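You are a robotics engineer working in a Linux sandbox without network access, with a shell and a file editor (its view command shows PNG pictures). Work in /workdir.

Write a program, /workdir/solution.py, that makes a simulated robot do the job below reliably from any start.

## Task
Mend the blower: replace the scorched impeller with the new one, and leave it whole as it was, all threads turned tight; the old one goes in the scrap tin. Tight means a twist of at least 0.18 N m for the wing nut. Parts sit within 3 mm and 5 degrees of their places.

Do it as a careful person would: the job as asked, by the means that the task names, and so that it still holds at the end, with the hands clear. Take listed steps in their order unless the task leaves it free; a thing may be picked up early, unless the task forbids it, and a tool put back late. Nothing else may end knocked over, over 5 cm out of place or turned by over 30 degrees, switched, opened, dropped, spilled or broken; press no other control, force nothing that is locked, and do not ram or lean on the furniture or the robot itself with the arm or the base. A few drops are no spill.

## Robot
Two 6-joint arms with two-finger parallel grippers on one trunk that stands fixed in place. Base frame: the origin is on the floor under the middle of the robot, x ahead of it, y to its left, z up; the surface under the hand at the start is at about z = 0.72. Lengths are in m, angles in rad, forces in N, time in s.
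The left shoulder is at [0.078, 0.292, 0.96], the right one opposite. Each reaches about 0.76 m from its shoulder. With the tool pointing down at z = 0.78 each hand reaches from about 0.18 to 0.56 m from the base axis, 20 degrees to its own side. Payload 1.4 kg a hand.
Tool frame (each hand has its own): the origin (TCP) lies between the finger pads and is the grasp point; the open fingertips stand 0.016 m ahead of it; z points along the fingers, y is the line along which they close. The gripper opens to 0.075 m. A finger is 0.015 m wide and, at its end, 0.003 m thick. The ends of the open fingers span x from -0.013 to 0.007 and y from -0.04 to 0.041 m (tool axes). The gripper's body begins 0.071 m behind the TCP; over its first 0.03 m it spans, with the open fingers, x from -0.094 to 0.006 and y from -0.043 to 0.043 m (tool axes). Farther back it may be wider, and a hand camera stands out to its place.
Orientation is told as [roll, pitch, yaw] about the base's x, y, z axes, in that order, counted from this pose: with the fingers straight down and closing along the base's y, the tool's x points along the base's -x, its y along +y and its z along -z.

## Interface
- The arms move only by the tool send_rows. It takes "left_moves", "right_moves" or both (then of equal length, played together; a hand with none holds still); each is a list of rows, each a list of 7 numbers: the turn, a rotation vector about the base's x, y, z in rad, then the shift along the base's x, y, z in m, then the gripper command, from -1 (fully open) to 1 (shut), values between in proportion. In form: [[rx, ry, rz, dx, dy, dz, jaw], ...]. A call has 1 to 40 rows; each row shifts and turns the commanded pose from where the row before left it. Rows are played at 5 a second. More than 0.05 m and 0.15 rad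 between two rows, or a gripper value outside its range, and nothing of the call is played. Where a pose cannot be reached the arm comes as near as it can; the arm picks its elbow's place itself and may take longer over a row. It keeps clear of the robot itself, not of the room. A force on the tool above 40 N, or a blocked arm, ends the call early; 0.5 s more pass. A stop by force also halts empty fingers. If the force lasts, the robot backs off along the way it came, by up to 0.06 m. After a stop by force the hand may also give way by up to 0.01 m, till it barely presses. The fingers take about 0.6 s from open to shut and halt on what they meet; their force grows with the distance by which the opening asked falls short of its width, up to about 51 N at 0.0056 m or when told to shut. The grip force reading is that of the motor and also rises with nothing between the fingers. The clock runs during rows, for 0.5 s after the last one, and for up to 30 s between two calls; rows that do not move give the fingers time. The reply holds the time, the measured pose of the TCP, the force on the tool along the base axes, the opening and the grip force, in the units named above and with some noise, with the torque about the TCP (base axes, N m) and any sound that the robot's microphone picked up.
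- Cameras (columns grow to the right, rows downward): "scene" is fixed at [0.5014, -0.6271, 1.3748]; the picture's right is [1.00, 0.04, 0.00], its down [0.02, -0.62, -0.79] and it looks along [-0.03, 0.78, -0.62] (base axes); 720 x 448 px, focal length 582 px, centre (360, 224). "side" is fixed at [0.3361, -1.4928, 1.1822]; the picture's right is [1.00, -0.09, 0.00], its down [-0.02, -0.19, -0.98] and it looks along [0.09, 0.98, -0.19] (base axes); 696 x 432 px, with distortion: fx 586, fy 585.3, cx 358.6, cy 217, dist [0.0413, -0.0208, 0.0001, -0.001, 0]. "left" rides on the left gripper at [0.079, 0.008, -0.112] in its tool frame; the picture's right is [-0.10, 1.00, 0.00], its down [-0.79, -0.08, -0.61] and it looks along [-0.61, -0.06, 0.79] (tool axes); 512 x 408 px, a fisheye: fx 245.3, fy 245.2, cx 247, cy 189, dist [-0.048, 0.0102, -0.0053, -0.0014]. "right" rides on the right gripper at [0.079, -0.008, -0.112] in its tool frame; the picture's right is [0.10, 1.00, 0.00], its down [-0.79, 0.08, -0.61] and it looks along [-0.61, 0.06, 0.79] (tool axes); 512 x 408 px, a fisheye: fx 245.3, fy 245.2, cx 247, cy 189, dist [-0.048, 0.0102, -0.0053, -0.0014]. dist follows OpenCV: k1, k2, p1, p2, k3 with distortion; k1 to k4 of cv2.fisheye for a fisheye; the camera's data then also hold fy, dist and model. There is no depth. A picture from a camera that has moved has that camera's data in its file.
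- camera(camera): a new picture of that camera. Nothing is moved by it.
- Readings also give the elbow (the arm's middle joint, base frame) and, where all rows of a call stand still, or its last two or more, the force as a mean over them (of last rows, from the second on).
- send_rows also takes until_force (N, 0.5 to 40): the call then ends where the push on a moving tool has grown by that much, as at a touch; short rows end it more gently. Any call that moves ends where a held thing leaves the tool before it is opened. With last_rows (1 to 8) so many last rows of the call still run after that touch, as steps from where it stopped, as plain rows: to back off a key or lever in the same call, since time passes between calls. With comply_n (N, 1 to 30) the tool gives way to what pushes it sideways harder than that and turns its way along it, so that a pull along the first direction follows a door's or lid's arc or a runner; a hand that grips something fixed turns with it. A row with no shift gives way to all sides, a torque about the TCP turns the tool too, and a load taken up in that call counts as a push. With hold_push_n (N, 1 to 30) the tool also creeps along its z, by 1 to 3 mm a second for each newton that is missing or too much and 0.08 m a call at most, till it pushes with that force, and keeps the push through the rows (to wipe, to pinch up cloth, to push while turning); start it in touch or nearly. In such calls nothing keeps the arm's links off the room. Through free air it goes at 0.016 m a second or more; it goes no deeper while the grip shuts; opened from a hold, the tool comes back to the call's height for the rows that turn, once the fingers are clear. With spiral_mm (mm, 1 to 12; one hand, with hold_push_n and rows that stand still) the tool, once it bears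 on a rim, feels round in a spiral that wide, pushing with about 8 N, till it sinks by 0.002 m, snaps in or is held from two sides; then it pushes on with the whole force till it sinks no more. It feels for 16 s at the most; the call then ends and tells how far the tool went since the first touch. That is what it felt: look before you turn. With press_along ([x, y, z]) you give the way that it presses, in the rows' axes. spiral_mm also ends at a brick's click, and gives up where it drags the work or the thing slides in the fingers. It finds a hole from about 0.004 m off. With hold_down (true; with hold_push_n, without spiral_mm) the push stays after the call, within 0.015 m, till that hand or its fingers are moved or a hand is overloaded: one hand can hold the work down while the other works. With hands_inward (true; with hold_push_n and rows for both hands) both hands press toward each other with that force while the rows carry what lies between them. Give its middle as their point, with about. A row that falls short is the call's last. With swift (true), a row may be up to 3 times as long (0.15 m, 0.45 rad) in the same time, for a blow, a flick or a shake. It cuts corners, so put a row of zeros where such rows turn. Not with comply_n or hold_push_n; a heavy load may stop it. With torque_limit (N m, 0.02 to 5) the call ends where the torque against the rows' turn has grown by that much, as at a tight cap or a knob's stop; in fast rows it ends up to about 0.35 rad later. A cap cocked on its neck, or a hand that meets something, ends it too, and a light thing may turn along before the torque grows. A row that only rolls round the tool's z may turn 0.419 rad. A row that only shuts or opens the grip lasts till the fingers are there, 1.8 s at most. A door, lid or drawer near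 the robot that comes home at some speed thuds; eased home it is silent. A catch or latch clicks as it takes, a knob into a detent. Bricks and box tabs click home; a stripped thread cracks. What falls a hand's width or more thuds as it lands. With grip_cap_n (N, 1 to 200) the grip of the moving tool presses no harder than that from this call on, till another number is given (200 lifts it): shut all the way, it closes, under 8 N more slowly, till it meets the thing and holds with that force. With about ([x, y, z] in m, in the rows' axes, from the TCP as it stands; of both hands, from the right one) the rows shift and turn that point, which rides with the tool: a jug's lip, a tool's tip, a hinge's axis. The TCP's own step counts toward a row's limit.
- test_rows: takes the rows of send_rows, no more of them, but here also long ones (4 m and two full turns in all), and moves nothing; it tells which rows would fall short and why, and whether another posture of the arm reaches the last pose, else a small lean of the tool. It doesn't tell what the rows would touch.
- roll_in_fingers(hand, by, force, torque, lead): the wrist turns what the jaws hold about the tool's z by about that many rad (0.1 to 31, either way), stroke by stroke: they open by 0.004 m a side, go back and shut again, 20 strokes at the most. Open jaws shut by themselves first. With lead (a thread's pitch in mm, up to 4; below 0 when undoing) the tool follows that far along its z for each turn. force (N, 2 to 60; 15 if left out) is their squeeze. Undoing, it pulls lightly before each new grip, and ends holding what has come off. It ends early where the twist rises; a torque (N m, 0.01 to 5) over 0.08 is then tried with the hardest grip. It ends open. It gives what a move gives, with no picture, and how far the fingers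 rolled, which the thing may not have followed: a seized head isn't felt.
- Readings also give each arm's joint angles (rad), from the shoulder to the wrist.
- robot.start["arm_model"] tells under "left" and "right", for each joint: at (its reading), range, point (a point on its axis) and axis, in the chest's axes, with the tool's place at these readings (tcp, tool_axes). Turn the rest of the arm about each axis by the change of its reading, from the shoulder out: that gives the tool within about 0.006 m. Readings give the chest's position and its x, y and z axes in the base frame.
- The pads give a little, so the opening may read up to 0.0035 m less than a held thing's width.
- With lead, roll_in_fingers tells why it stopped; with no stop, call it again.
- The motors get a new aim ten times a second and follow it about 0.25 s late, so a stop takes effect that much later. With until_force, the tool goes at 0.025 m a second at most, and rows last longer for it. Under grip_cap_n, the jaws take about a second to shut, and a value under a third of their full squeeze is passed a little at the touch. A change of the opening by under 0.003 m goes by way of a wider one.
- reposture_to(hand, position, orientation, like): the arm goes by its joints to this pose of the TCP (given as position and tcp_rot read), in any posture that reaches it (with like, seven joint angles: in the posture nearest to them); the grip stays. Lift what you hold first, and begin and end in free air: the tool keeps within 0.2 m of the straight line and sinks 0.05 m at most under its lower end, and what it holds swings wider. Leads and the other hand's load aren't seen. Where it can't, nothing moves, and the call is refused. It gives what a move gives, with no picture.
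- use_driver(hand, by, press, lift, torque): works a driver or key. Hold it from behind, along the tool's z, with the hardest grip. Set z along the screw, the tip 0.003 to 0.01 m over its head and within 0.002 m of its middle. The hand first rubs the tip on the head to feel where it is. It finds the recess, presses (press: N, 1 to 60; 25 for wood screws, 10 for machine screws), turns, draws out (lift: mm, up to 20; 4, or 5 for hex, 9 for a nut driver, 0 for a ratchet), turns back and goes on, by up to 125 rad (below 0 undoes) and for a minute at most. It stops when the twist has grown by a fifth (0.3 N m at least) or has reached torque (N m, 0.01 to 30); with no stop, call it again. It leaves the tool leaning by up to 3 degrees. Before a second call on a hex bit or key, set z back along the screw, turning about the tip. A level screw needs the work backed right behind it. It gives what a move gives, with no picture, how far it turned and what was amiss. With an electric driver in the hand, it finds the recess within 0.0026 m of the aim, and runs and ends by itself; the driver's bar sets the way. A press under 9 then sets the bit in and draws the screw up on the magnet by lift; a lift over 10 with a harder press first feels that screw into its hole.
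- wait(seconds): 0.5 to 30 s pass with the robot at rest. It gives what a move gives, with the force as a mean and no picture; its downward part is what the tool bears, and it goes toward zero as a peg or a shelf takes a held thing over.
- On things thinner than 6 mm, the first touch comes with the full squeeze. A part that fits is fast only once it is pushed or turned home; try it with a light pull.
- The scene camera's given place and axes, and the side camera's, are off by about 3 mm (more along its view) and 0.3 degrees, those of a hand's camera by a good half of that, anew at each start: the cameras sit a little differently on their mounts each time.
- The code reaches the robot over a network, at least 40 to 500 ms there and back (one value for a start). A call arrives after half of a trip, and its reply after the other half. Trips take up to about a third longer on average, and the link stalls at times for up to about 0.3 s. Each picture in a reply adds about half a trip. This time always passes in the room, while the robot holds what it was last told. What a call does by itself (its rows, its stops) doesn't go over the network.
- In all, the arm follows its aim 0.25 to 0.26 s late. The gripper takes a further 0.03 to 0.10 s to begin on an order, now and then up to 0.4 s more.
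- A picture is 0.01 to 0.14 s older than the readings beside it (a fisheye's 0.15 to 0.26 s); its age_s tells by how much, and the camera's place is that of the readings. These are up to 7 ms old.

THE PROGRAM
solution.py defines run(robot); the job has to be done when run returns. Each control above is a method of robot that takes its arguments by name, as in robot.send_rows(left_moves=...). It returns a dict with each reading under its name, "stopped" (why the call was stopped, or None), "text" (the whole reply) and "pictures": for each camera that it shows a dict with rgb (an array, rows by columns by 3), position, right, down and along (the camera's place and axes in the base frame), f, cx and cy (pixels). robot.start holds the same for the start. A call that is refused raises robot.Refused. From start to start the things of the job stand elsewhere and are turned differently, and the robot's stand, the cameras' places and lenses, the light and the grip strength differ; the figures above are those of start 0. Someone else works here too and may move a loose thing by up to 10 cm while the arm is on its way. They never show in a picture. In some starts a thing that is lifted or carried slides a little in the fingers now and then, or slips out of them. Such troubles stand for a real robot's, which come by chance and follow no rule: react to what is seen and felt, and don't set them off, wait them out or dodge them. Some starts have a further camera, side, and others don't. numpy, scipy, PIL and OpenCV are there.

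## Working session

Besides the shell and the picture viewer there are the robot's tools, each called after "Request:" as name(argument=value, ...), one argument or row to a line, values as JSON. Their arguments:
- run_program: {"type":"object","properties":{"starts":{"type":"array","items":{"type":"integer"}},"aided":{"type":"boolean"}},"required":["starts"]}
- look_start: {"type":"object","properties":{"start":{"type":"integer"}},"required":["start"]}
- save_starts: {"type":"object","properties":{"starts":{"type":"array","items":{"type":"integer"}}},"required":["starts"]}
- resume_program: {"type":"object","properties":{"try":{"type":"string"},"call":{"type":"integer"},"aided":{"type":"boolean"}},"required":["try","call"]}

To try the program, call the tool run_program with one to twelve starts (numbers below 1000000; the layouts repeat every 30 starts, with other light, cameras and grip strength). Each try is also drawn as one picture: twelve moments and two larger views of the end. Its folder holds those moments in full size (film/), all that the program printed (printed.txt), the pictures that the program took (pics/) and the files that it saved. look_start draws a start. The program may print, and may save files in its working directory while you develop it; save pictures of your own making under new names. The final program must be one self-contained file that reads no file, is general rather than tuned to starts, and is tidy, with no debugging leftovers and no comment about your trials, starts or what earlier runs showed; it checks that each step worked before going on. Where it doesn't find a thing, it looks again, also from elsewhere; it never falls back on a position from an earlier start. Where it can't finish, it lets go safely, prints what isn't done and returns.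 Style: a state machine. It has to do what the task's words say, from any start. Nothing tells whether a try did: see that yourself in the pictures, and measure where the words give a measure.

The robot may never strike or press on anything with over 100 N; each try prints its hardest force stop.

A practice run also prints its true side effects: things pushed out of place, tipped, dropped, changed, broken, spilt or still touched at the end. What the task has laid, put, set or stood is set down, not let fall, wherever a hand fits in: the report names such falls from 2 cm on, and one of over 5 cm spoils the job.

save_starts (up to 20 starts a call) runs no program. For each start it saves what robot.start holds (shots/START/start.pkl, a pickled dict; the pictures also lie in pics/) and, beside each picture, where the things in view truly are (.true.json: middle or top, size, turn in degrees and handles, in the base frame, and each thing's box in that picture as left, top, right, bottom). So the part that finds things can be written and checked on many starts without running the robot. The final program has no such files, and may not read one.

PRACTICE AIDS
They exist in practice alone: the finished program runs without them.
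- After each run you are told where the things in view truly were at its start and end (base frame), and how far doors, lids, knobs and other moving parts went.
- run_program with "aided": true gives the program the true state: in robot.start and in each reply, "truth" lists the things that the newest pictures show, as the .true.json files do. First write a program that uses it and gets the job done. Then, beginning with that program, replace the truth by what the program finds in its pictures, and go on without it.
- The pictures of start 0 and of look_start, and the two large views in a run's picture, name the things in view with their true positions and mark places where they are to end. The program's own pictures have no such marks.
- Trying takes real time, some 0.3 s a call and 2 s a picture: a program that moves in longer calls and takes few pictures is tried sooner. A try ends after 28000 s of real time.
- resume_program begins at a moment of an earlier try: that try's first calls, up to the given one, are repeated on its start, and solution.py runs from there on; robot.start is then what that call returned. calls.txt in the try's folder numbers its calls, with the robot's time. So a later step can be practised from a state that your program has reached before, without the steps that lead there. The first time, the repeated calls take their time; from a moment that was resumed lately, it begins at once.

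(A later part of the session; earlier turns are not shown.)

View /tmp/m.png

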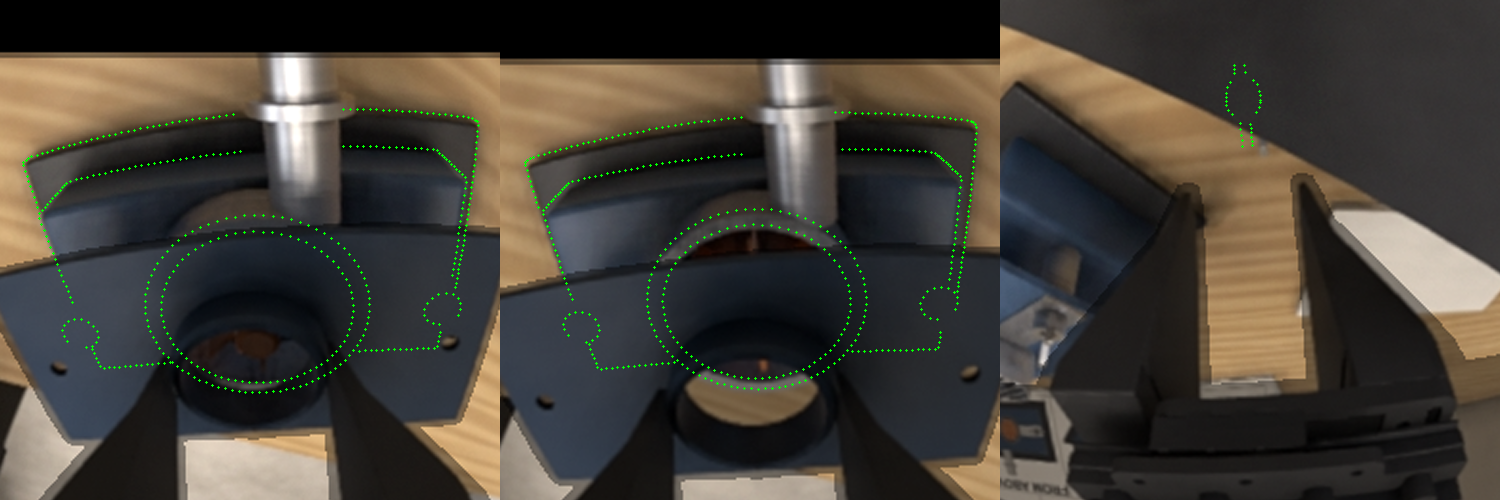

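```bash
cd /workdir; ls; wc -l src/*.py; cat src/a_geom.py src/b_vision.py
```

```text
dev
pics
runs
shots
solution.py
src
start0
  109 src/a_geom.py
  385 src/b_vision.py
  373 src/c_arm.py
  105 src/d_things.py
   85 src/e_table.py
  171 src/f_eyes.py
  360 src/g_hand.py
  116 src/h_job.py
 1704 total
from collections import namedtuple
from itertools import product

import cv2
import numpy as np

cv2.setNumThreads(1)
UP = np.array([0.0, 0.0, 1.0])
TOOL_DOWN = np.diag([-1.0, 1.0, -1.0])
TIP = np.array([0.0015, 0, 0.016])


# ---------------------------------------------------------------- rigid motions

def rot(vector):
    return cv2.Rodrigues(np.array(vector, float))[0]


def rotvec(R):
    sine = np.array([R[2, 1] - R[1, 2], R[0, 2] - R[2, 0], R[1, 0] - R[0, 1]]) / 2
    if np.trace(R) > 2.9999:
        return sine
    return cv2.Rodrigues(np.ascontiguousarray(R))[0].ravel()


def orthonormal(R):
    u, _, vt = np.linalg.svd(R)
    return u @ vt


def frame(R, position):
    T = np.eye(4)
    T[:3, :3], T[:3, 3] = R, position
    return T


def shift(x, y, z):
    return frame(np.eye(3), [x, y, z])


def flat(x, y, z, yaw):
    return frame(rot(UP * yaw), [x, y, z])


def inv(T):
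    return frame(T[:3, :3].T, -T[:3, :3].T @ T[:3, 3])


def carry(T, points):
    return np.asarray(points, float) @ T[:3, :3].T + T[:3, 3]


def exp6(x):
    return frame(rot(x[:3]), x[3:])


def log6(T):
    return np.r_[rotvec(T[:3, :3]), T[:3, 3]]


def heading(T):
    return np.arctan2(T[1, 0], T[0, 0])


def towards(angle):
    return np.array([np.cos(angle), np.sin(angle), 0.0])


def slant(T):
    return np.arccos(np.clip(T[2, 2], -1, 1))


def wrap(angle, period=2 * np.pi):
    return (angle + period / 2) % period - period / 2


def norm(v):
    return float(np.linalg.norm(v))


def cross(a, b):
    return a[..., [1, 2, 0]] * b[..., [2, 0, 1]] - a[..., [2, 0, 1]] * b[..., [1, 2, 0]]


def above(T, height):
    return shift(0, 0, height) @ T


def levelled(T):
    return flat(*T[:3, 3], heading(T))


def turned(T, point, angle):
    """A pose turned about the upright line through a point."""
    return flat(*point, angle) @ shift(*-point) @ T


def apart(A, B):
    return norm((A - B)[:2, 3])


def hand_at(point, yaw, lean):
    """The tool's pose with its fingertips at a point; a positive lean lowers the camera's side."""
    R = rot(UP * yaw) @ rot([0, -lean, 0]) @ TOOL_DOWN
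    return frame(R, point - R @ TIP)


def tool_yaw(T):
    return np.arctan2(-T[0, 1], T[1, 1])


# ---------------------------------------------------------------- pictures

WOOD = np.array([190, 152, 105], np.float32)
FINGER = np.array([[6, 0, 17], [6, 3, 17], [-3, 0, 17], [-14, 0, 2], [6, 7, -8],
                   [6, 27, -55], [6, 28, -72], [-53, 0, -50], [6, 0, -72]]) / 1000


def disc(radius):
    return cv2.getStructuringElement(cv2.MORPH_ELLIPSE, (2 * radius + 1,) * 2)


def sample(image, pixels):
    """Image values at pixels (any shape, last axis column and row); zero outside."""
    at = np.asarray(pixels, np.float32)
    grid = at.reshape(len(at), -1, 2)
    values = cv2.remap(image, grid[..., 0], grid[..., 1], cv2.INTER_LINEAR)
    return values.reshape(at.shape[:-1] + image.shape[2:])


def ramp(values, low, high):
    return np.clip((values - low) / (high - low), 0, 1)


def hues(rgb):
    """Red over green and green over blue, as logarithms; shade leaves them much the same."""
    logs = np.log(rgb + 2)
    return logs[..., 0] - logs[..., 1], logs[..., 1] - logs[..., 2]


def colour_gains(rgb):
    """Gains that give the table top, the commonest warm colour, its usual look."""
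    red, yellow = hues(cv2.blur(rgb, (5, 5)))
    lit = rgb[..., 0] > 60
    wood = lit & (red + yellow > 0.35) & (red + yellow < 1.1) & (yellow > 0.22) & (red < 0.55)
    if wood.mean() < 0.03:
        return np.ones(3, np.float32)
    for _ in range(4):
        wood = lit & (np.hypot(red - np.median(red[wood]), yellow - np.median(yellow[wood])) < 0.09)
    return WOOD / np.median(rgb[wood], 0)


def share(rgb, colour):
    """How much each pixel has of a named colour, from 0 to 1."""
    (red, yellow), light = hues(rgb), rgb.mean(-1)
    warmth = red + yellow
    return {
        'wood': lambda: ramp(warmth, 0.36, 0.46) * ramp(red, 0.42, 0.34) * ramp(light, 40, 60),
        'grey': lambda: ramp(warmth, 0.54, 0.26) * ramp(warmth, -0.15, 0),
        'blue': lambda: ramp(warmth, -0.02, -0.2),
        'blue or black': lambda: ramp(warmth, 0.4, 0.25) * np.maximum(ramp(warmth, 0, -0.15), ramp(light, 100, 75)),
        'orange': lambda: ramp(red, 0.35, 0.5) * ramp(yellow - 0.6 * red, 0, 0.1) * ramp(rgb[..., 0], 55, 80),
        'red': lambda: ramp(red, 0.6, 0.8) * ramp(yellow - 0.6 * red, 0, -0.1),
        'brown': lambda: ramp(warmth, 0.2, 0.35) * ramp(red, 0.85, 0.7) * ramp(rgb[..., 0], 115, 85),
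    }[colour]()


def contrast(rgb, colour):
    """An image that rises outward across the outline of a thing of that colour."""
    red, green, blue, light = rgb[..., 0], rgb[..., 1], rgb[..., 2], rgb.mean(2)
    return {
        'dark': lambda: light,
        'light': lambda: -light,
        'blue': lambda: red - blue,
        'grey': lambda: abs(red - blue - 0.12 * light),
        'orange': lambda: 1.5 * green - red,
        'any': lambda: rgb,
    }[colour]()


class Picture:
    """A picture of a hand's fisheye camera; `mask` marks the pixels that show the room."""

    def __init__(self, data, gains=1):
        axes = np.array([data['right'], data['down'], data['along']], float).T
        self.pose = frame(orthonormal(axes), data['position'])
        self.focal = np.array([data['f'], data.get('fy', data['f'])])
        self.centre = np.array([data['cx'], data['cy']]) - 0.5
        self.k = np.array(data['dist'], float)
        self.rgb = np.asarray(data['rgb'], np.float32)[..., :3] * gains
        v, u = np.indices(self.rgb.shape[:2])
        self.mask = np.float32(np.hypot(u - self.centre[0], v - self.centre[1]) < 245)
        self.mask[:3] = self.mask[-3:] = self.mask[:, :3] = self.mask[:, -3:] = 0

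    def pixels(self, points):
        """Where points, given in the camera's axes, show."""
        r = np.hypot(points[..., 0], points[..., 1]) + 1e-12
        t = np.minimum(np.arctan2(r, points[..., 2]), 1.4)
        k, s = self.k, t * t
        scale = t * (1 + s * (k[0] + s * (k[1] + s * (k[2] + s * k[3])))) / r
        return points[..., :2] * scale[..., None] * self.focal + self.centre

    def from_above(self, grid):
        """The colours at a grid of points in the base frame, and which of them are in view."""
        at = self.pixels(carry(inv(self.pose), grid))
        return sample(self.rgb, at), sample(self.mask, at) > 0.99

    def hide(self, corners):
        """Masks a convex body, given by points in the camera's axes."""
        corners = corners[::max(1, len(corners) // 16)]
        between = np.vstack([(s * corners[:, None] + (1 - s) * corners).reshape(-1, 3) for s in (0.25, 0.5)])
        outline = cv2.convexHull(np.round(self.pixels(between)).astype(np.int32))
        cv2.fillConvexPoly(self.mask, outline, 0)
        cv2.polylines(self.mask, [outline], True, 0, 5)

    def hide_gripper(self, mount, width):
        for side in (-1, 1):
            finger = carry(inv(mount), FINGER * [1, side, 1] + [0, side * width / 2, 0])
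            self.hide(finger[:5])
            self.hide(finger[3:])
        rail = self.pixels(carry(inv(mount), [[0.006, y, -0.061] for y in np.linspace(-0.08, 0.08, 17)]))
        body = np.vstack([rail, [[rail[-1, 0], 999], [rail[0, 0], 999]]])
        cv2.fillPoly(self.mask, [np.round(body).astype(np.int32)], 0)


# ---------------------------------------------------------------- shapes

class Box:
    """An upright box about the z axis; a shape without a colour only hides others."""

    solid = True

    def __init__(self, low, high, half_x, half_y, colour=None):
        self.middle, self.half = UP * (low + high) / 2, np.array([half_x, half_y, (high - low) / 2])
        self.colour = colour
        self.corners = self.middle + np.array(list(product((-1, 1), repeat=3))) * self.half

    def outline(self, eye):
        """Points on the silhouette, with its direction there and the way out of the shape."""
        eye, axes, pieces = eye - self.middle, np.eye(3), [np.zeros((3, 0, 3))]
        for a, b, c in ((0, 1, 2), (1, 2, 0), (2, 0, 1)):
            count = int(round(self.half[a] / 0.0015))
            along = ((np.arange(count) + 0.5) / max(count, 1) * 2 - 1)[:, None] * self.half[a] * axes[a]
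            for sb, sc in product((-1, 1), repeat=2):
                if count > 2 and (sb * eye[b] > self.half[b]) != (sc * eye[c] > self.half[c]):
                    out = sb * axes[b] + sc * axes[c]
                    pieces.append(np.broadcast_arrays(self.middle + out * self.half + along, axes[a], out))
        return [np.vstack(part) for part in zip(*pieces)]

    def hides(self, eye, points, grow):
        ray, eye = np.where(abs(points - eye) < 1e-9, 1e-9, points - eye), eye - self.middle
        a, b = (-self.half - grow - eye) / ray, (self.half + grow - eye) / ray
        enter, leave = np.minimum(a, b).max(1), np.maximum(a, b).min(1)
        return (enter < leave) & (enter < 1) & (leave > 0)


def circle(radius, spacing=0.003):
    angles = np.linspace(0, 2 * np.pi, max(16, int(2 * np.pi * radius / spacing)), endpoint=False)
    return np.c_[np.cos(angles), np.sin(angles), 0 * angles]


class Drum:
    """An upright cylinder, used like Box."""

    solid = True

    def __init__(self, low, high, radius, colour=None):
        self.low, self.high, self.radius, self.colour = low, high, radius, colour
        self.corners = np.vstack([circle(0) * radius + z * UP for z in (low, high)])

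    def outline(self, eye):
        out = circle(self.radius)
        near = (out @ eye > self.radius)[:, None]
        pieces = [[out * self.radius + np.where(near, self.low, self.high) * UP,
                   cross(UP, out), out + np.where(near, -1, 1) * UP]]
        distance = norm(eye[:2])
        heights = np.arange(self.low + 0.0015, self.high, 0.003)[:, None]
        for side in (-1, 1) if distance > self.radius else ():
            out = towards(np.arctan2(eye[1], eye[0]) + side * np.arccos(self.radius / distance))
            pieces.append(np.broadcast_arrays(out * self.radius + heights * UP, UP, out))
        return [np.vstack(part) for part in zip(*pieces)]

    def hides(self, eye, points, grow):
        ray = points - eye
        a = (ray[:, :2] ** 2).sum(1) + 1e-12
        b = ray[:, :2] @ eye[:2]
        square = b * b - a * (eye[:2] @ eye[:2] - (self.radius + grow) ** 2)
        root = np.sqrt(np.maximum(square, 0))
        rise = np.where(abs(ray[:, 2]) < 1e-9, 1e-9, ray[:, 2])
        low, high = (self.low - eye[2]) / rise, (self.high + grow - eye[2]) / rise
        enter = np.maximum((-b - root) / a, np.minimum(low, high))
        leave = np.minimum((-b + root) / a, np.maximum(low, high))
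        return (square > 0) & (enter < leave) & (enter < 1) & (leave > 0)


class Rim:
    """A level circle that bounds a top face; a negative radius makes it the edge of a hole."""

    solid = False

    def __init__(self, z, radius, colour):
        self.z, self.radius, self.colour = z, radius, colour
        self.corners = circle(0) * radius + z * UP

    def outline(self, eye):
        out = circle(abs(self.radius))
        return out * self.radius + self.z * UP, cross(UP, out), out

    def hides(self, eye, points, grow):
        return np.zeros(len(points), bool)


class Placed:
    """A shape moved to a pose; a mute one only hides others."""

    def __init__(self, pose, shape, mute=False):
        self.pose, self.back, self.shape, self.solid = pose, inv(pose), shape, shape.solid
        self.colour, self.corners = None if mute else shape.colour, carry(pose, shape.corners)

    def outline(self, eye):
        points, along, out = self.shape.outline(carry(self.back, eye))
        return carry(self.pose, points), along @ self.back[:3, :3], out @ self.back[:3, :3]

    def hides(self, eye, points, grow):
        return self.shape.hides(carry(self.back, eye), carry(self.back, points), grow)


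def around(count, radius, *shapes):
    """Copies of the shapes at even angles about the z axis, the first on the x axis."""
    return [Placed(flat(0, 0, 0, 2 * np.pi * k / count) @ shift(radius, 0, 0), shape)
            for k in range(count) for shape in shapes]


# ---------------------------------------------------------------- finding shapes in pictures

def level_grid(middle, reach, cell):
    """A square of points about a middle; rows run along x and columns along y."""
    steps = np.arange(-round(reach / cell), round(reach / cell) + 1) * cell
    return np.asarray(middle) + np.stack(np.broadcast_arrays(steps[:, None], steps, 0.0), -1)


def shadow(bodies, ray, cell, size):
    """The bodies' shadow, cast along a ray on the plane z = 0, in a square of cells about the origin."""
    image = np.zeros((4 * size, 4 * size), np.uint8)
    for corners in bodies:
        cast = (corners - corners[:, 2:] * ray / ray[2])[:, 1::-1]
        cv2.fillConvexPoly(image, cv2.convexHull(np.round(4 * cast / cell + 2 * size - 0.5).astype(np.int32)), 255)
    return cv2.resize(image, (size, size), interpolation=cv2.INTER_AREA).astype(np.float32) / 255


def matches(picture, bodies, colour, middle, reach, cell, poses):
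    """Places within reach of a middle where the bodies' outline holds the colour and its border does not.

    The bodies are tried in each of the poses, which count from the middle.
    Returns (score, pose) pairs, the best first; a perfect match scores 1.
    """
    ray = middle - picture.pose[:3, 3]
    posed = [[carry(pose, corners) for corners in bodies] for pose in poses]
    every = np.vstack(posed[0])
    extent = (np.linalg.norm(every[:, :2], axis=1) + abs(every[:, 2] * norm(ray[:2]) / ray[2])).max()
    border = max(2, int(0.2 * extent / cell))
    half = int(extent / cell) + border + 2
    grid = level_grid(middle, reach + half * cell, cell)
    rgb, seen = picture.from_above(grid)
    shares, seen = np.float32(share(rgb, colour) * seen), np.float32(seen)
    scores = []
    for shapes in posed:
        inside = shadow(shapes, ray, cell, 2 * half + 1)
        outside = cv2.dilate(inside, disc(border + 1)) - cv2.dilate(inside, disc(1))
        means = [cv2.matchTemplate(shares, kernel, cv2.TM_CCORR)
                 / np.maximum(cv2.matchTemplate(seen, kernel, cv2.TM_CCORR), least * kernel.sum())
                 for kernel, least in ((inside, 0.75), (outside, 0.3))]
        scores.append(means[0] - means[1])
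    best, which, found = np.max(scores, 0), np.argmax(scores, 0), []
    for _ in range(3):
        row, column = np.unravel_index(best.argmax(), best.shape)
        found.append((float(best[row, column]), shift(*grid[row + half, column + half]) @ poses[which[row, column]]))
        cv2.circle(best, (int(column), int(row)), max(3, half // 2), -1, -1)
    return found


class EdgeFit:
    """Fits the pose of a set of shapes, in the camera's axes, to their outlines in a picture."""

    def __init__(self, picture, shapes):
        self.picture, self.shapes = picture, shapes
        self.images = {colour: contrast(picture.rgb, colour) for colour in {s.colour for s in shapes} if colour}

    def edges(self, T):
        """Points on the outlines, with their pixels, outward normals and colours."""
        eye = inv(T)[:3, 3]
        pieces = [(*s.outline(eye), s) for s in self.shapes if s.colour]
        owners = np.array([p[3] for p in pieces for _ in p[0]])
        colours, solid = np.array([s.colour for s in owners]), np.array([s.solid for s in owners])
        points, along, out = (np.vstack([p[i] for p in pieces]) for i in range(3))
        free = np.ones(len(points), bool)
        for shape in self.shapes:
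            alike = solid & (colours == shape.colour)
            ends = points + (points - eye) * np.where(alike, 2, -0.02)[:, None]
            free &= (owners == shape) | ~shape.hides(eye, ends, 0.0015)
        at, ahead, beside = [self.picture.pixels(carry(T, points + d * 1e-4)) for d in (0, along, out)]
        normal = (ahead - at)[:, ::-1] * [1, -1]
        normal /= np.linalg.norm(normal, axis=1, keepdims=True) + 1e-12
        normal *= np.sign((normal * (beside - at)).sum(1, keepdims=True))
        return points[free], at[free], normal[free], colours[free]

    def slopes(self, T, points):
        at = self.picture.pixels(carry(T, points))
        moved = [self.picture.pixels(carry(T @ exp6(d), points)) for d in np.eye(6) * 1e-5]
        return at, (np.stack(moved, -1) - at[..., None]) / 1e-5

    def search(self, image, at, normal, reach):
        """Offset and strength of the steepest rise along each normal."""
        steps = np.arange(-reach - 1.5, reach + 1.51, 0.5)
        line = at[:, None] + steps[None, :, None] * normal[:, None]
        side = (normal[:, ::-1] * [-1, 1])[:, None]
        values = sum(sample(image, line + k * side) for k in (-1, 0, 1)) / 3
        rise = values[:, 4:] - values[:, :-4]
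        if rise.ndim == 3:
            rise = np.linalg.norm(rise, axis=2)
        best, rows = np.clip(rise.argmax(1), 1, rise.shape[1] - 2), np.arange(len(at))
        a, b, c = rise[rows, best - 1], rise[rows, best], rise[rows, best + 1]
        offset = steps[best + 2] + 0.25 * np.clip((a - c) / np.minimum(a - 2 * b + c, -1e-6), -2, 2)
        free = sample(self.picture.mask, at + offset[:, None] * normal) > 0.99
        return offset, b * (free & (b >= a) & (b >= c))

    def refine(self, T, expected, weight, reaches=(5, 3, 2, 2)):
        """Returns the pose, its information matrix, and how many edge points fit of those in view."""
        for reach in reaches:
            points, at, normal, colours = self.edges(T)
            seen = sample(self.picture.mask, at) > 0.99 if len(at) else np.zeros(0, bool)
            if seen.sum() < 5:
                return Fit(T, np.zeros((6, 6)), 0, 1)
            points, at, normal, colours = points[seen], at[seen], normal[seen], colours[seen]
            offset, strength = np.zeros((2, len(at)))
            for colour in set(colours):
                own = colours == colour
                offset[own], strength[own] = self.search(self.images[colour], at[own], normal[own], reach)
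            found, trust = at + offset[:, None] * normal, ramp(strength, 6, 26)
            for cut in (1.5 * reach, reach, 0.6 * reach):
                at, slope = self.slopes(T, points)
                miss, A = ((found - at) * normal).sum(1), np.einsum('ni,nij->nj', normal, slope)
                w = trust * np.clip(1 - (miss / cut) ** 2, 0, 1) ** 2
                information = A.T @ (A * w[:, None])
                pull = A.T @ (w * miss) - weight @ log6(inv(expected) @ T)
                T = T @ exp6(np.linalg.solve(information + weight, pull))
        return Fit(T, information, (trust * (abs(miss) < 0.8)).sum(), len(at))

    def guesses(self, T, weight, reach, turn):
        """Rough poses, from sliding, turning and zooming the outline over the picture."""
        points, at, normal, colours = self.edges(T)
        rows, columns = self.picture.mask.shape
        inside = np.flatnonzero((abs(at - [columns / 2, rows / 2]) < [columns / 2, rows / 2]).all(1))
        if len(inside) < 6:
            return []
        some = inside[::max(1, len(inside) // 100)]
        points, at, normal, colours = points[some], at[some], normal[some].astype(np.float32), colours[some]
        fields, pad = {}, reach + 100
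        for colour in set(colours):
            image = cv2.GaussianBlur(np.atleast_3d(self.images[colour]).mean(2), (0, 0), 1.5)
            slope = np.dstack([cv2.Sobel(image, -1, 1, 0), cv2.Sobel(image, -1, 0, 1)]) / 8
            slope *= self.picture.mask[..., None] / (np.linalg.norm(slope, axis=2, keepdims=True) + 4)
            fields[colour] = np.pad(slope, ((pad, pad), (pad, pad), (0, 0)))
        middle, found = at.mean(0), []
        for angle, zoom in product(np.arange(-turn, turn + 0.01, 0.025), np.linspace(0.94, 1.06, 5)):
            moved = (at - middle) @ (zoom * rot(UP * angle)[:2, :2]).T + middle
            votes = 0
            for (u, v), n, colour in zip(np.round(moved).astype(int) + pad, normal, colours):
                rise = fields[colour][v - reach:v + reach + 1:2, u - reach:u + reach + 1:2] @ n
                votes = votes + (abs(rise) if colour == 'any' else np.maximum(rise, 0)) ** 3
            row, column = np.unravel_index(votes.argmax(), votes.shape)
            found.append((votes.max(), moved + [2 * column - reach, 2 * row - reach]))
        poses = []
        for _, moved in sorted(found, key=lambda f: -f[0])[:3]:
            X = T
            for _ in range(4):
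                at, slope = self.slopes(X, points)
                A = slope.reshape(-1, 6)
                pull = A.T @ (moved - at).ravel() / len(at) - weight @ log6(inv(T) @ X)
                X = X @ exp6(np.linalg.solve(A.T @ A / len(at) + weight, pull))
            poses.append(X)
        return poses

    def fit(self, expected, spread, reach=30, turn=0.075):
        """The best fit about an expected pose whose covariance is `spread`."""
        weight = np.linalg.inv(spread)
        best = self.refine(expected, expected, weight)
        if reach and best.good < 0.75 * best.seen:
            tries = [self.refine(T, expected, weight) for T in self.guesses(expected, weight, reach, turn)]
            best = max([best] + tries, key=lambda fit: fit.good)
        return best


Fit = namedtuple('Fit', 'pose information good seen')
```

```bash
cd /workdir; cat src/c_arm.py src/d_things.py
```

```text
# ---------------------------------------------------------------- an arm's kinematics and their errors

JOINTS = [0, 1, 3, 4, 5, 6]


class Chain:
    """The six moving joints of one arm, as its motors see them."""

    def __init__(self, start, hand):
        model = start['arm_model'][hand]
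        chest = frame(np.array(start['chest axes']).T, start['chest position'])
        self.zero = np.array(model['at'])[JOINTS]
        self.limits = np.array(model['range'])[JOINTS].T
        self.points = carry(chest, model['point'])[JOINTS]
        axes = np.array(model['axis'])[JOINTS] @ chest[:3, :3].T
        self.axes = axes / np.linalg.norm(axes, axis=1, keepdims=True)
        self.tool = frame(orthonormal(chest[:3, :3] @ np.array(model['tool_axes']).T), carry(chest, model['tcp']))

    def links(self, q):
        """The tool's pose, and each joint's axis and a point on it."""
        R, p, axes, points = np.eye(3), np.zeros(3), [], []
        for axis, point, angle in zip(self.axes, self.points, q - self.zero):
            axes.append(R @ axis)
            points.append(R @ point + p)
            R = R @ rot(axis * angle)
            p = points[-1] - R @ point
        return frame(R, p) @ self.tool, np.array(axes), np.array(points)

    def pose(self, q):
        return self.links(q)[0]

    def jacobian(self, q):
        T, axes, points = self.links(q)
        return T, np.vstack([axes.T, cross(axes, T[:3, 3] - points).T])

    def solve(self, goal, q):
        """Joint angles for a pose, from a seed; None if there are none nearby."""
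        for _ in range(30):
            T, J = self.jacobian(q)
            miss = np.r_[rotvec(goal[:3, :3] @ T[:3, :3].T), goal[:3, 3] - T[:3, 3]]
            if abs(miss).max() < 1e-5:
                return q
            step = np.linalg.solve(J.T @ J + 1e-6 * np.eye(6), J.T @ miss)
            q = q + step * min(1, 0.4 / abs(step).max())
        return None

    def loads(self, q):
        """Rough gravity torques at the joints."""
        T, axes, points = self.links(q)
        centres = np.array([points[1:3].mean(0), points[2:4].mean(0), points[3:5].mean(0), points[5],
                            carry(T, [-0.035, 0, -0.1])])
        weights = -9.8 * np.array([1.2, 1.0, 0.45, 0.4, 0.9]) * (np.arange(5) + 2 > np.arange(6)[:, None])
        levers = np.einsum('jm,jmk->jk', weights, centres[None] - points[:, None])
        return (cross(levers, UP) * axes).sum(1)


class Calibration:
    """A Kalman filter for where an arm truly is, fed by its camera's views of the blower.

    Its state: joint offsets, sag under load, play (which fades as the arm moves on), the
    camera's seat on the hand, and the blower's pose.
    """

    OFFSET, SAG, PLAY, SEAT, BLOWER = (slice(6 * i, 6 * i + 6) for i in range(5))
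    PLAY_SPREAD = np.array([2, 2, 2, 4, 5, 5]) / 1000

    def __init__(self, chain, mount):
        self.chain, self.mount = chain, mount
        self.state = np.zeros(30)
        self.spread = np.diag(np.r_[[0.025] * 6, 0, 0.002, 0.003, 0.012, 0.02, 0.02, self.PLAY_SPREAD,
                                    [0.003] * 3, 0.0012, 0.0012, 0.002, np.zeros(6)] ** 2)
        self.origin, self.seen_from = np.eye(4), chain.zero

    def place_blower(self, pose, distance, angle):
        self.origin = pose
        self.state[self.BLOWER] = self.spread[self.BLOWER] = self.spread[:, self.BLOWER] = 0
        self.spread[self.BLOWER, self.BLOWER] = np.diag(np.r_[1e-4, 1e-4, angle, distance, distance, 1e-3] ** 2)

    @property
    def blower(self):
        return self.origin @ exp6(self.state[self.BLOWER])

    @property
    def seat(self):
        return self.mount @ exp6(self.state[self.SEAT])

    def kept(self, q):
        return np.exp(-abs(q - self.seen_from).max() / 0.6)

    def bend(self, q):
        """True joint angles less those read."""
        x = self.state
        return x[self.OFFSET] + x[self.SAG] * self.chain.loads(q) + x[self.PLAY] * self.kept(q)

    def move_to(self, q):
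        kept = 0.9 * self.kept(q)
        self.state[self.PLAY] *= kept
        self.spread[self.PLAY] *= kept
        self.spread[:, self.PLAY] *= kept
        self.spread[self.PLAY, self.PLAY] += np.diag((1 - kept ** 2) * self.PLAY_SPREAD ** 2)
        self.spread[self.BLOWER, self.BLOWER] += np.diag([0, 0, 5e-4, 5e-5, 5e-5, 0]) ** 2
        self.seen_from = q

    def tool(self, state):
        """The tool in the blower's axes."""
        q = self.seen_from
        true = q + state[self.OFFSET] + state[self.SAG] * self.chain.loads(q) + state[self.PLAY]
        return inv(self.origin @ exp6(state[self.BLOWER])) @ self.chain.pose(true)

    def view(self, state):
        """The blower in the camera's axes."""
        return inv(self.tool(state) @ self.mount @ exp6(state[self.SEAT]))

    def observe(self, fitter, reach):
        """Fits the blower's edges and, if enough of them fit, takes the result in."""
        expected = self.view(self.state)
        J = np.array([log6(inv(expected) @ self.view(self.state + d)) for d in np.eye(30) * 1e-5]).T / 1e-5
        spread = J @ self.spread @ J.T + np.eye(6) * 1e-8
        T, information, good, seen = fitter.fit(expected, spread, reach)
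        if good < max(20, 0.4 * seen):
            return False
        weight = np.linalg.inv(spread)
        gain = self.spread @ J.T @ weight
        for _ in range(3):
            self.state = self.state + gain @ log6(inv(self.view(self.state)) @ T)
        self.spread = self.spread - gain @ (spread - np.linalg.inv(information + weight)) @ gain.T
        return True

    def feel(self, point, height):
        """Takes in that a point of the tool touches the blower at this height."""
        now, *moved = [carry(self.tool(self.state + d), point)[2] for d in np.eye(31, 30, -1) * 1e-5]
        slope = (np.array(moved) - now) / 1e-5
        gain = self.spread @ slope / (slope @ self.spread @ slope + 0.0003 ** 2)
        self.state = self.state + gain * (height - now)
        self.spread = self.spread - np.outer(gain, slope @ self.spread)


# ---------------------------------------------------------------- moving an arm

class Trouble(Exception):
    """A step did not work."""


class Link:
    """The robot, with its newest readings."""

    def __init__(self, robot):
        self.robot, self.readings = robot, robot.start
        self.gains = colour_gains(np.float32(robot.start['pictures']['left']['rgb']))
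        self.heard = ''

    def call(self, name, **arguments):
        try:
            reply = getattr(self.robot, name)(**arguments)
        except self.robot.Refused as refusal:
            raise Trouble(f'the robot refused: {refusal}') from None
        if 'left_position' in reply:
            self.readings = reply
        self.heard += str(reply.get('heard', ''))
        return reply

    def picture(self, camera):
        return Picture(self.call('camera', camera=camera)['pictures'][camera], self.gains)


def jaw_for(width):
    return float(np.clip(1 - 2 * width / 0.075, -1, 1))


def easing(steps):
    """Shares of a way of so many full steps, slowing down toward its end."""
    shares = np.cumsum([1.0] * max(1, int(np.ceil(steps - 0.6))) + [0.45, 0.15])
    return shares / shares[-1]


class Arm:
    """Moves one arm through true poses.

    Friction lets each joint trail its command by `bias + way * drag`, where way is the
    direction of its last motion; both are learnt from free moves and added to the commands.
    """

    def __init__(self, link, hand):
        self.link, self.hand = link, hand
        start = link.robot.start
        self.chain = Chain(start, hand)
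        self.base = self.chain.points[0] * [1, 1, 0]
        self.calibration = Calibration(self.chain, inv(self.read_pose()) @ Picture(start['pictures'][hand]).pose)
        self.trail = np.c_[[0, 1, -3, 1, 0, 0], [4, 11, 7, 5, 4, 5]] / 1000
        self.doubt = np.tile(np.eye(2) * 0.002 ** 2, (6, 1, 1))
        self.jaw = jaw_for(self.read('width'))
        self.start_over()

    def start_over(self):
        self.command, self.commanded, self.goal = self.read_pose(), self.joints(), self.pose()
        self.way = np.zeros(6)

    def read(self, name):
        return self.link.readings[f'{self.hand}_{name}']

    def read_pose(self):
        roll, pitch, yaw = self.read('tcp_rot')
        return frame(rot(UP * yaw) @ rot([0, pitch, 0]) @ rot([roll, 0, 0]) @ TOOL_DOWN, self.read('position'))

    def joints(self):
        coarse = np.array(self.read('joint angles'))[JOINTS]
        fine = self.chain.solve(self.read_pose(), coarse)
        return coarse if fine is None else fine

    def pose(self):
        q = self.joints()
        return self.chain.pose(q + self.calibration.bend(q))

    def miss(self):
        return self.pose()[:3, 3] - self.goal[:3, 3]

    def bearing(self, point):
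        return np.arctan2(point[1] - self.base[1], point[0] - self.base[0])

    def roll(self, pose):
        return wrap(tool_yaw(pose) - self.bearing(pose[:3, 3]))

    def posture(self, pose):
        """True joint angles for a pose, with the elbow up; None if there are none."""
        side = self.chain.axes[0, 2]
        seed = [side * self.bearing(pose[:3, 3]), 0.3, 1.3, 1.4, np.pi / 2, -side * self.roll(pose)]
        return self.chain.solve(pose, np.array(seed))

    def readings_at(self, true):
        """The joint readings that go with true angles; None if the joints cannot go there."""
        if true is None:
            return None
        q = true - self.calibration.bend(true - self.calibration.bend(true))
        low, high = self.chain.limits
        return q if (q > low + 0.015).all() and (q < high - 0.015).all() and q[2] > 0.36 else None

    def reaches(self, pose, margin=0.006):
        farther = shift(*towards(self.bearing(pose[:3, 3])) * margin) @ pose
        return self.readings_at(self.posture(farther)) is not None and abs(self.roll(pose)) < 1.8

    def nearest(self, pose):
        """The pose, drawn back toward the shoulder till it is in reach."""
        back = -towards(self.bearing(pose[:3, 3]))
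        poses = (shift(*back * way) @ pose for way in np.arange(0, 0.3, 0.005))
        return next((pose for pose in poses if self.reaches(pose, 0.003)), pose)

    def look(self):
        """A picture whose pose is the camera's true one, as far as that is known."""
        picture = self.link.picture(self.hand)
        self.calibration.move_to(self.joints())
        picture.hide_gripper(self.calibration.seat, self.read('width'))
        picture.pose = self.camera()
        return picture

    def camera(self):
        return self.pose() @ self.calibration.seat

    def aim_at(self, pose):
        q = self.readings_at(self.posture(pose))
        if q is None:
            raise Trouble(f'a pose is out of the {self.hand} arm\'s reach')
        return q

    def follow(self, steps, learn=False, **options):
        """Plays poses; a number among them is a jaw opening, taken up while the tool stands still."""
        aims = [self.aim_at(step) if np.ndim(step) else None for step in steps]
        rows, resting, travel = [], self.joints(), np.zeros(6)
        bias, drag = self.trail.T
        for step, q in zip(steps, aims):
            if q is None:
                self.jaw = jaw_for(step)
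                rows.append([0.0] * 6 + [self.jaw])
                continue
            moves = abs(q - resting) > 0.0007
            self.way = np.where(moves, np.sign(q - resting), self.way)
            travel, resting = travel + abs(q - resting) * moves, np.where(moves, q, resting)
            slack = np.clip(self.commanded - resting - bias, -drag, drag)
            self.commanded = resting + bias + np.where(travel > 0, self.way * drag, slack)
            rows += self.rows_to(self.chain.pose(self.commanded), options.get('swift'))
            self.goal = step
        stopped = self.send(rows, **options)
        if learn:
            self.learn(travel)
        return stopped

    def send(self, rows, **options):
        """Sends rows; returns whether the torque limit, if there is one, has ended them."""
        for first in range(0, len(rows), 40):
            reply = self.link.call('send_rows', **{f'{self.hand}_moves': rows[first:first + 40]}, **options)
            fault = reply['stopped'] or next((key for key in reply if 'out of reach' in key), None)
            if fault:
                self.start_over()
                if ('torque_limit' in options and 'torque' in fault) or ('grip_cap_n' in options and 'left the' in fault):
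                    return True
                raise Trouble(f'the {self.hand} arm was stopped: {fault}')
        return False

    def rows_to(self, command, swift=False):
        """Rows from the last command to this one, rounded as the robot rounds them."""
        spin, way = rotvec(command[:3, :3] @ self.command[:3, :3].T), command[:3, 3] - self.command[:3, 3]
        parts = int(max(norm(way) / 0.049, norm(spin) / 0.148) / (3 if swift else 1)) + 1
        row = np.round(np.r_[spin, way] / parts, 4)
        self.command = frame(rot(row[:3] * parts) @ self.command[:3, :3], self.command[:3, 3] + row[3:] * parts)
        return [row.tolist() + [self.jaw]] * parts

    def learn(self, travel):
        trailing = self.commanded - self.joints()
        for i in np.flatnonzero(travel > 0.02):
            self.doubt[i] += np.diag([0.0007, 0.0003]) ** 2
            h = np.array([1, self.way[i]])
            gain = self.doubt[i] @ h / (h @ self.doubt[i] @ h + 0.003 ** 2)
            self.trail[i] += gain * np.clip(trailing[i] - h @ self.trail[i], -0.01, 0.01)
            self.doubt[i] -= np.outer(gain, h @ self.doubt[i])
        self.trail[:, 1] = np.clip(self.trail[:, 1], 0.001, 0.03)

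    def glide(self, start, goal, step):
        """Poses on a straight line, turning the way that the joints allow."""
        first, last = self.posture(start), self.posture(goal)
        if first is None or last is None:
            raise Trouble(f'a pose is out of the {self.hand} arm\'s reach')
        way = goal[:3, 3] - start[:3, 3]
        turn = max(abs(last - first)[3:].max(), norm(rotvec(goal[:3, :3] @ start[:3, :3].T)))
        return [frame(self.chain.pose(first + s * (last - first))[:3, :3], start[:3, 3] + s * way)
                for s in easing(max(norm(way) / step, turn / 0.13))]

    def go(self, *goals, step=0.035, learn=True, **options):
        """Straight moves through the goals, which may include jaw openings."""
        steps, here = [], self.pose()
        for goal in goals:
            if np.ndim(goal):
                steps, here = steps + self.glide(here, goal, step), goal
            else:
                steps.append(goal)
        self.follow(steps + [here], learn, **options)

    def travel(self, goal, height):
        """Goes to a goal; unless that is close by, with the fingertips at this height or more on the way."""
        here, way = self.pose(), []
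        if apart(here, goal) > 0.03 or abs(self.roll(here) - self.roll(goal)) > 0.5:
            rises = [(pose, height - carry(pose, TIP)[2]) for pose in (here, goal)]
            way = [self.nearest(above(pose, rise)) for pose, rise in rises if rise > 0.003]
        self.go(*way, goal)

    def settle(self, goal, within=0.0007, tries=5):
        """Small corrections in free air, till the tool is at the goal."""
        q, self.goal = self.aim_at(goal), goal
        levers = np.maximum(np.linalg.norm(self.chain.jacobian(q)[1][3:], axis=0), 0.1)
        for _ in range(tries):
            if norm(self.miss()) < within:
                break
            short = q - self.joints()
            moves, way = abs(short) * levers > 0.4 * within, np.sign(short)
            onward = self.commanded + np.clip(short, -0.015, 0.015) + way * 0.0005
            back = q + self.trail[:, 0] + way * self.trail[:, 1] * 0.7
            self.commanded = np.where(moves, np.where(way == self.way, onward, back), self.commanded)
            self.way = np.where(moves, way, self.way)
            self.send(self.rows_to(self.chain.pose(self.commanded)) + [[0.0] * 6 + [self.jaw]])

    def descend(self, goal, depth=0.014):
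        """Feels down to a goal and past it; returns how far above it the tool met something, or None."""
        level = self.pose()[2, 3] - goal[2, 3]
        height, lag = level, 0.0
        while level > -depth:
            step = 0.003 if lag > 0.002 else np.clip(level + 0.003, 0.004, 0.012)
            level, before = level - step, height
            self.go(above(goal, level), step=0.006, learn=False)
            height = self.pose()[2, 3] - goal[2, 3]
            lag = height - level
            if lag > 0.015 or (lag > 0.003 and before - height < 0.4 * step):
                return height
        return None


# ---------------------------------------------------------------- the things of the job

TABLE = 0.72
STUD, STUD_TOP, SHAFT_TOP, FREE_NUT, PITCH = 0.072, 0.084, 0.062, 0.082, 0.001

Grip = namedtuple('Grip', 'turn height ledge width opening')
Grip.__doc__ = """The hand's yaw and the fingertips' height on a part, the height of a face that they can feel
for (or None), the part's width there and the opening to come with."""


class Thing:
    """What a thing looks like: shapes to fit, and bodies that show in its colour from afar."""

    def __init__(self, name, shapes, colour, period, bodies=None):
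        self.name, self.shapes, self.colour, self.period = name, shapes, colour, period
        self.bodies = bodies or [shape.corners for shape in shapes if shape.colour]
        self.corners = np.vstack([shape.corners for shape in shapes])
        self.half = abs(self.corners).max(0)
        self.state, self.pose = 'loose', None

    def alike(self, pose):
        """The poses that look the same as this one, which is the first."""
        return [pose @ flat(0, 0, 0, turn) for turn in np.arange(0, 6.28, self.period)]

    def distance(self, pose, points):
        """How far points are from the box that holds the thing in this pose."""
        return np.linalg.norm(np.maximum(abs(carry(inv(pose), points)) - self.half, 0), axis=-1)

    def same_way(self, pose, other):
        """The pose that looks like the one, and is turned most like the other."""
        return max(self.alike(pose), key=lambda pose: np.cos(heading(pose) - heading(other)))


class Part(Thing):
    """A thing that is handled.

    Its pose counts from the blower while it is 'fitted', from the camera while it is 'held',
    and from the base while it is 'loose'.
    """

    def __init__(self, name, shapes, colour, period, home, grip, bodies=None):
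        super().__init__(name, shapes, colour, period, bodies)
        self.home, self.grip = home, grip
        self.state, self.pose, self.spot = 'fitted', home, None


def make_blower():
    base, block = Box(0, 0.008, 0.105, 0.062, 'dark'), Box(0.007, 0.0435, 0.0852, 0.0453, 'blue')
    outlet = Placed(shift(0, -0.017, 0), Box(0.04, 0.068, 0.03, 0.013))
    shapes = [base, block, Drum(0.04, 0.069, 0.041), Rim(0.07, 0.0422, 'light'), Rim(0.07, -0.036, 'light'),
              *around(2, 0, Placed(flat(0, 0.07, 0, np.pi / 2), outlet)),
              *around(2, STUD, Drum(0.04, 0.069, 0.007), Rim(0.07, 0.0078, 'light'), Drum(0.07, STUD_TOP, 0.002))]
    return Thing('blower', shapes, 'blue or black', np.pi, [base.corners, Box(0, 0.074, 0.085, 0.044).corners])


def make_tin():
    return Thing('scrap tin', [Box(0, 0.035, 0.075, 0.06, 'orange')], 'red', np.pi)


def make_nut(side):
    shapes = [Drum(0, 0.009, 0.007), Box(0.004, 0.018, 0.017, 0.002)]
    tops = [Rim(0.009, 0.007, None).corners]
    for x, edge in product((-1, 1), ([(0.006, 0.009), (0.012, 0.018)], [(0.012, 0.018), (0.016, 0.018)])):
        tops.append(np.array([[x * r, y, z] for r, z in edge for y in (-0.0015, 0.0015)]))
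    return Part('wing nut', shapes, 'grey', np.pi, shift(side * STUD, 0, 0.076),
                Grip(0, 0.0022, 0, 0.013, 0.034), tops)


def make_guard():
    strap, top = Box(0, 0.002, 0.084, 0.011, 'any'), Rim(0.021, 0.029, 'grey')
    shapes = [strap, Drum(0, 0.021, 0.029, 'any'), top, *around(2, STUD, Rim(0.002, -0.003, 'any'))]
    bodies = [top.corners] + [end.corners for end in around(2, 0.057, Box(0, 0.002, 0.027, 0.011))]
    return Part('finger guard', shapes, 'grey', np.pi, shift(0, 0, 0.074),
                Grip(np.pi / 2, 0.0045, 0.002, 0.0577, 0.075), bodies)


def make_cover():
    shapes = [Box(0.0005, 0.0035, 0.0855, 0.0442, 'blue'), Drum(0.004, 0.018, 0.026),
              *around(2, STUD, Rim(0.004, -0.003, 'any'))]
    return Part('fan cover', shapes, 'blue', np.pi, shift(0, 0, 0.07),
                Grip(np.pi / 2, 0.006, 0.004, 0.0514, 0.072))


def make_impeller(name, colour, edge, ledge):
    shapes = [Drum(0, 0.003, 0.032, edge), Drum(0.003, 0.039, 0.0075, edge), Rim(0.039, 0.0075, 'light'),
              *around(8, 0.0195, Box(0.003, 0.018, 0.012, 0.0012, edge), Box(0.0175, 0.0185, 0.01, 0.001, 'light'))]
    return Part(name, shapes, colour, np.pi / 4, shift(0, 0, 0.047), Grip(0, 0.027, ledge, 0.0142, 0.04))


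def search(picture, thing, middle, reach):
    """Where the thing may stand within reach of a middle, level with it: (score, pose), the best first."""
    size, found = max(thing.half[:2]), []
    turns = [flat(0, 0, 0, yaw) for yaw in np.arange(0, thing.period - 0.01, np.pi / 12)]
    for score, rough in matches(picture, thing.bodies, thing.colour, middle, reach, size / 16, turns):
        if score < 0.3:
            break
        turns = [flat(0, 0, 0, heading(rough) + yaw) for yaw in np.linspace(-0.24, 0.24, 9)]
        found.append(matches(picture, thing.bodies, thing.colour, rough[:3, 3], size / 2, size / 36, turns)[0])
    return sorted(found, key=lambda match: -match[0])


def doubt(tilt, yaw, place, height):
    return np.diag(np.array([tilt, tilt, yaw, place, place, height]) ** 2)
```

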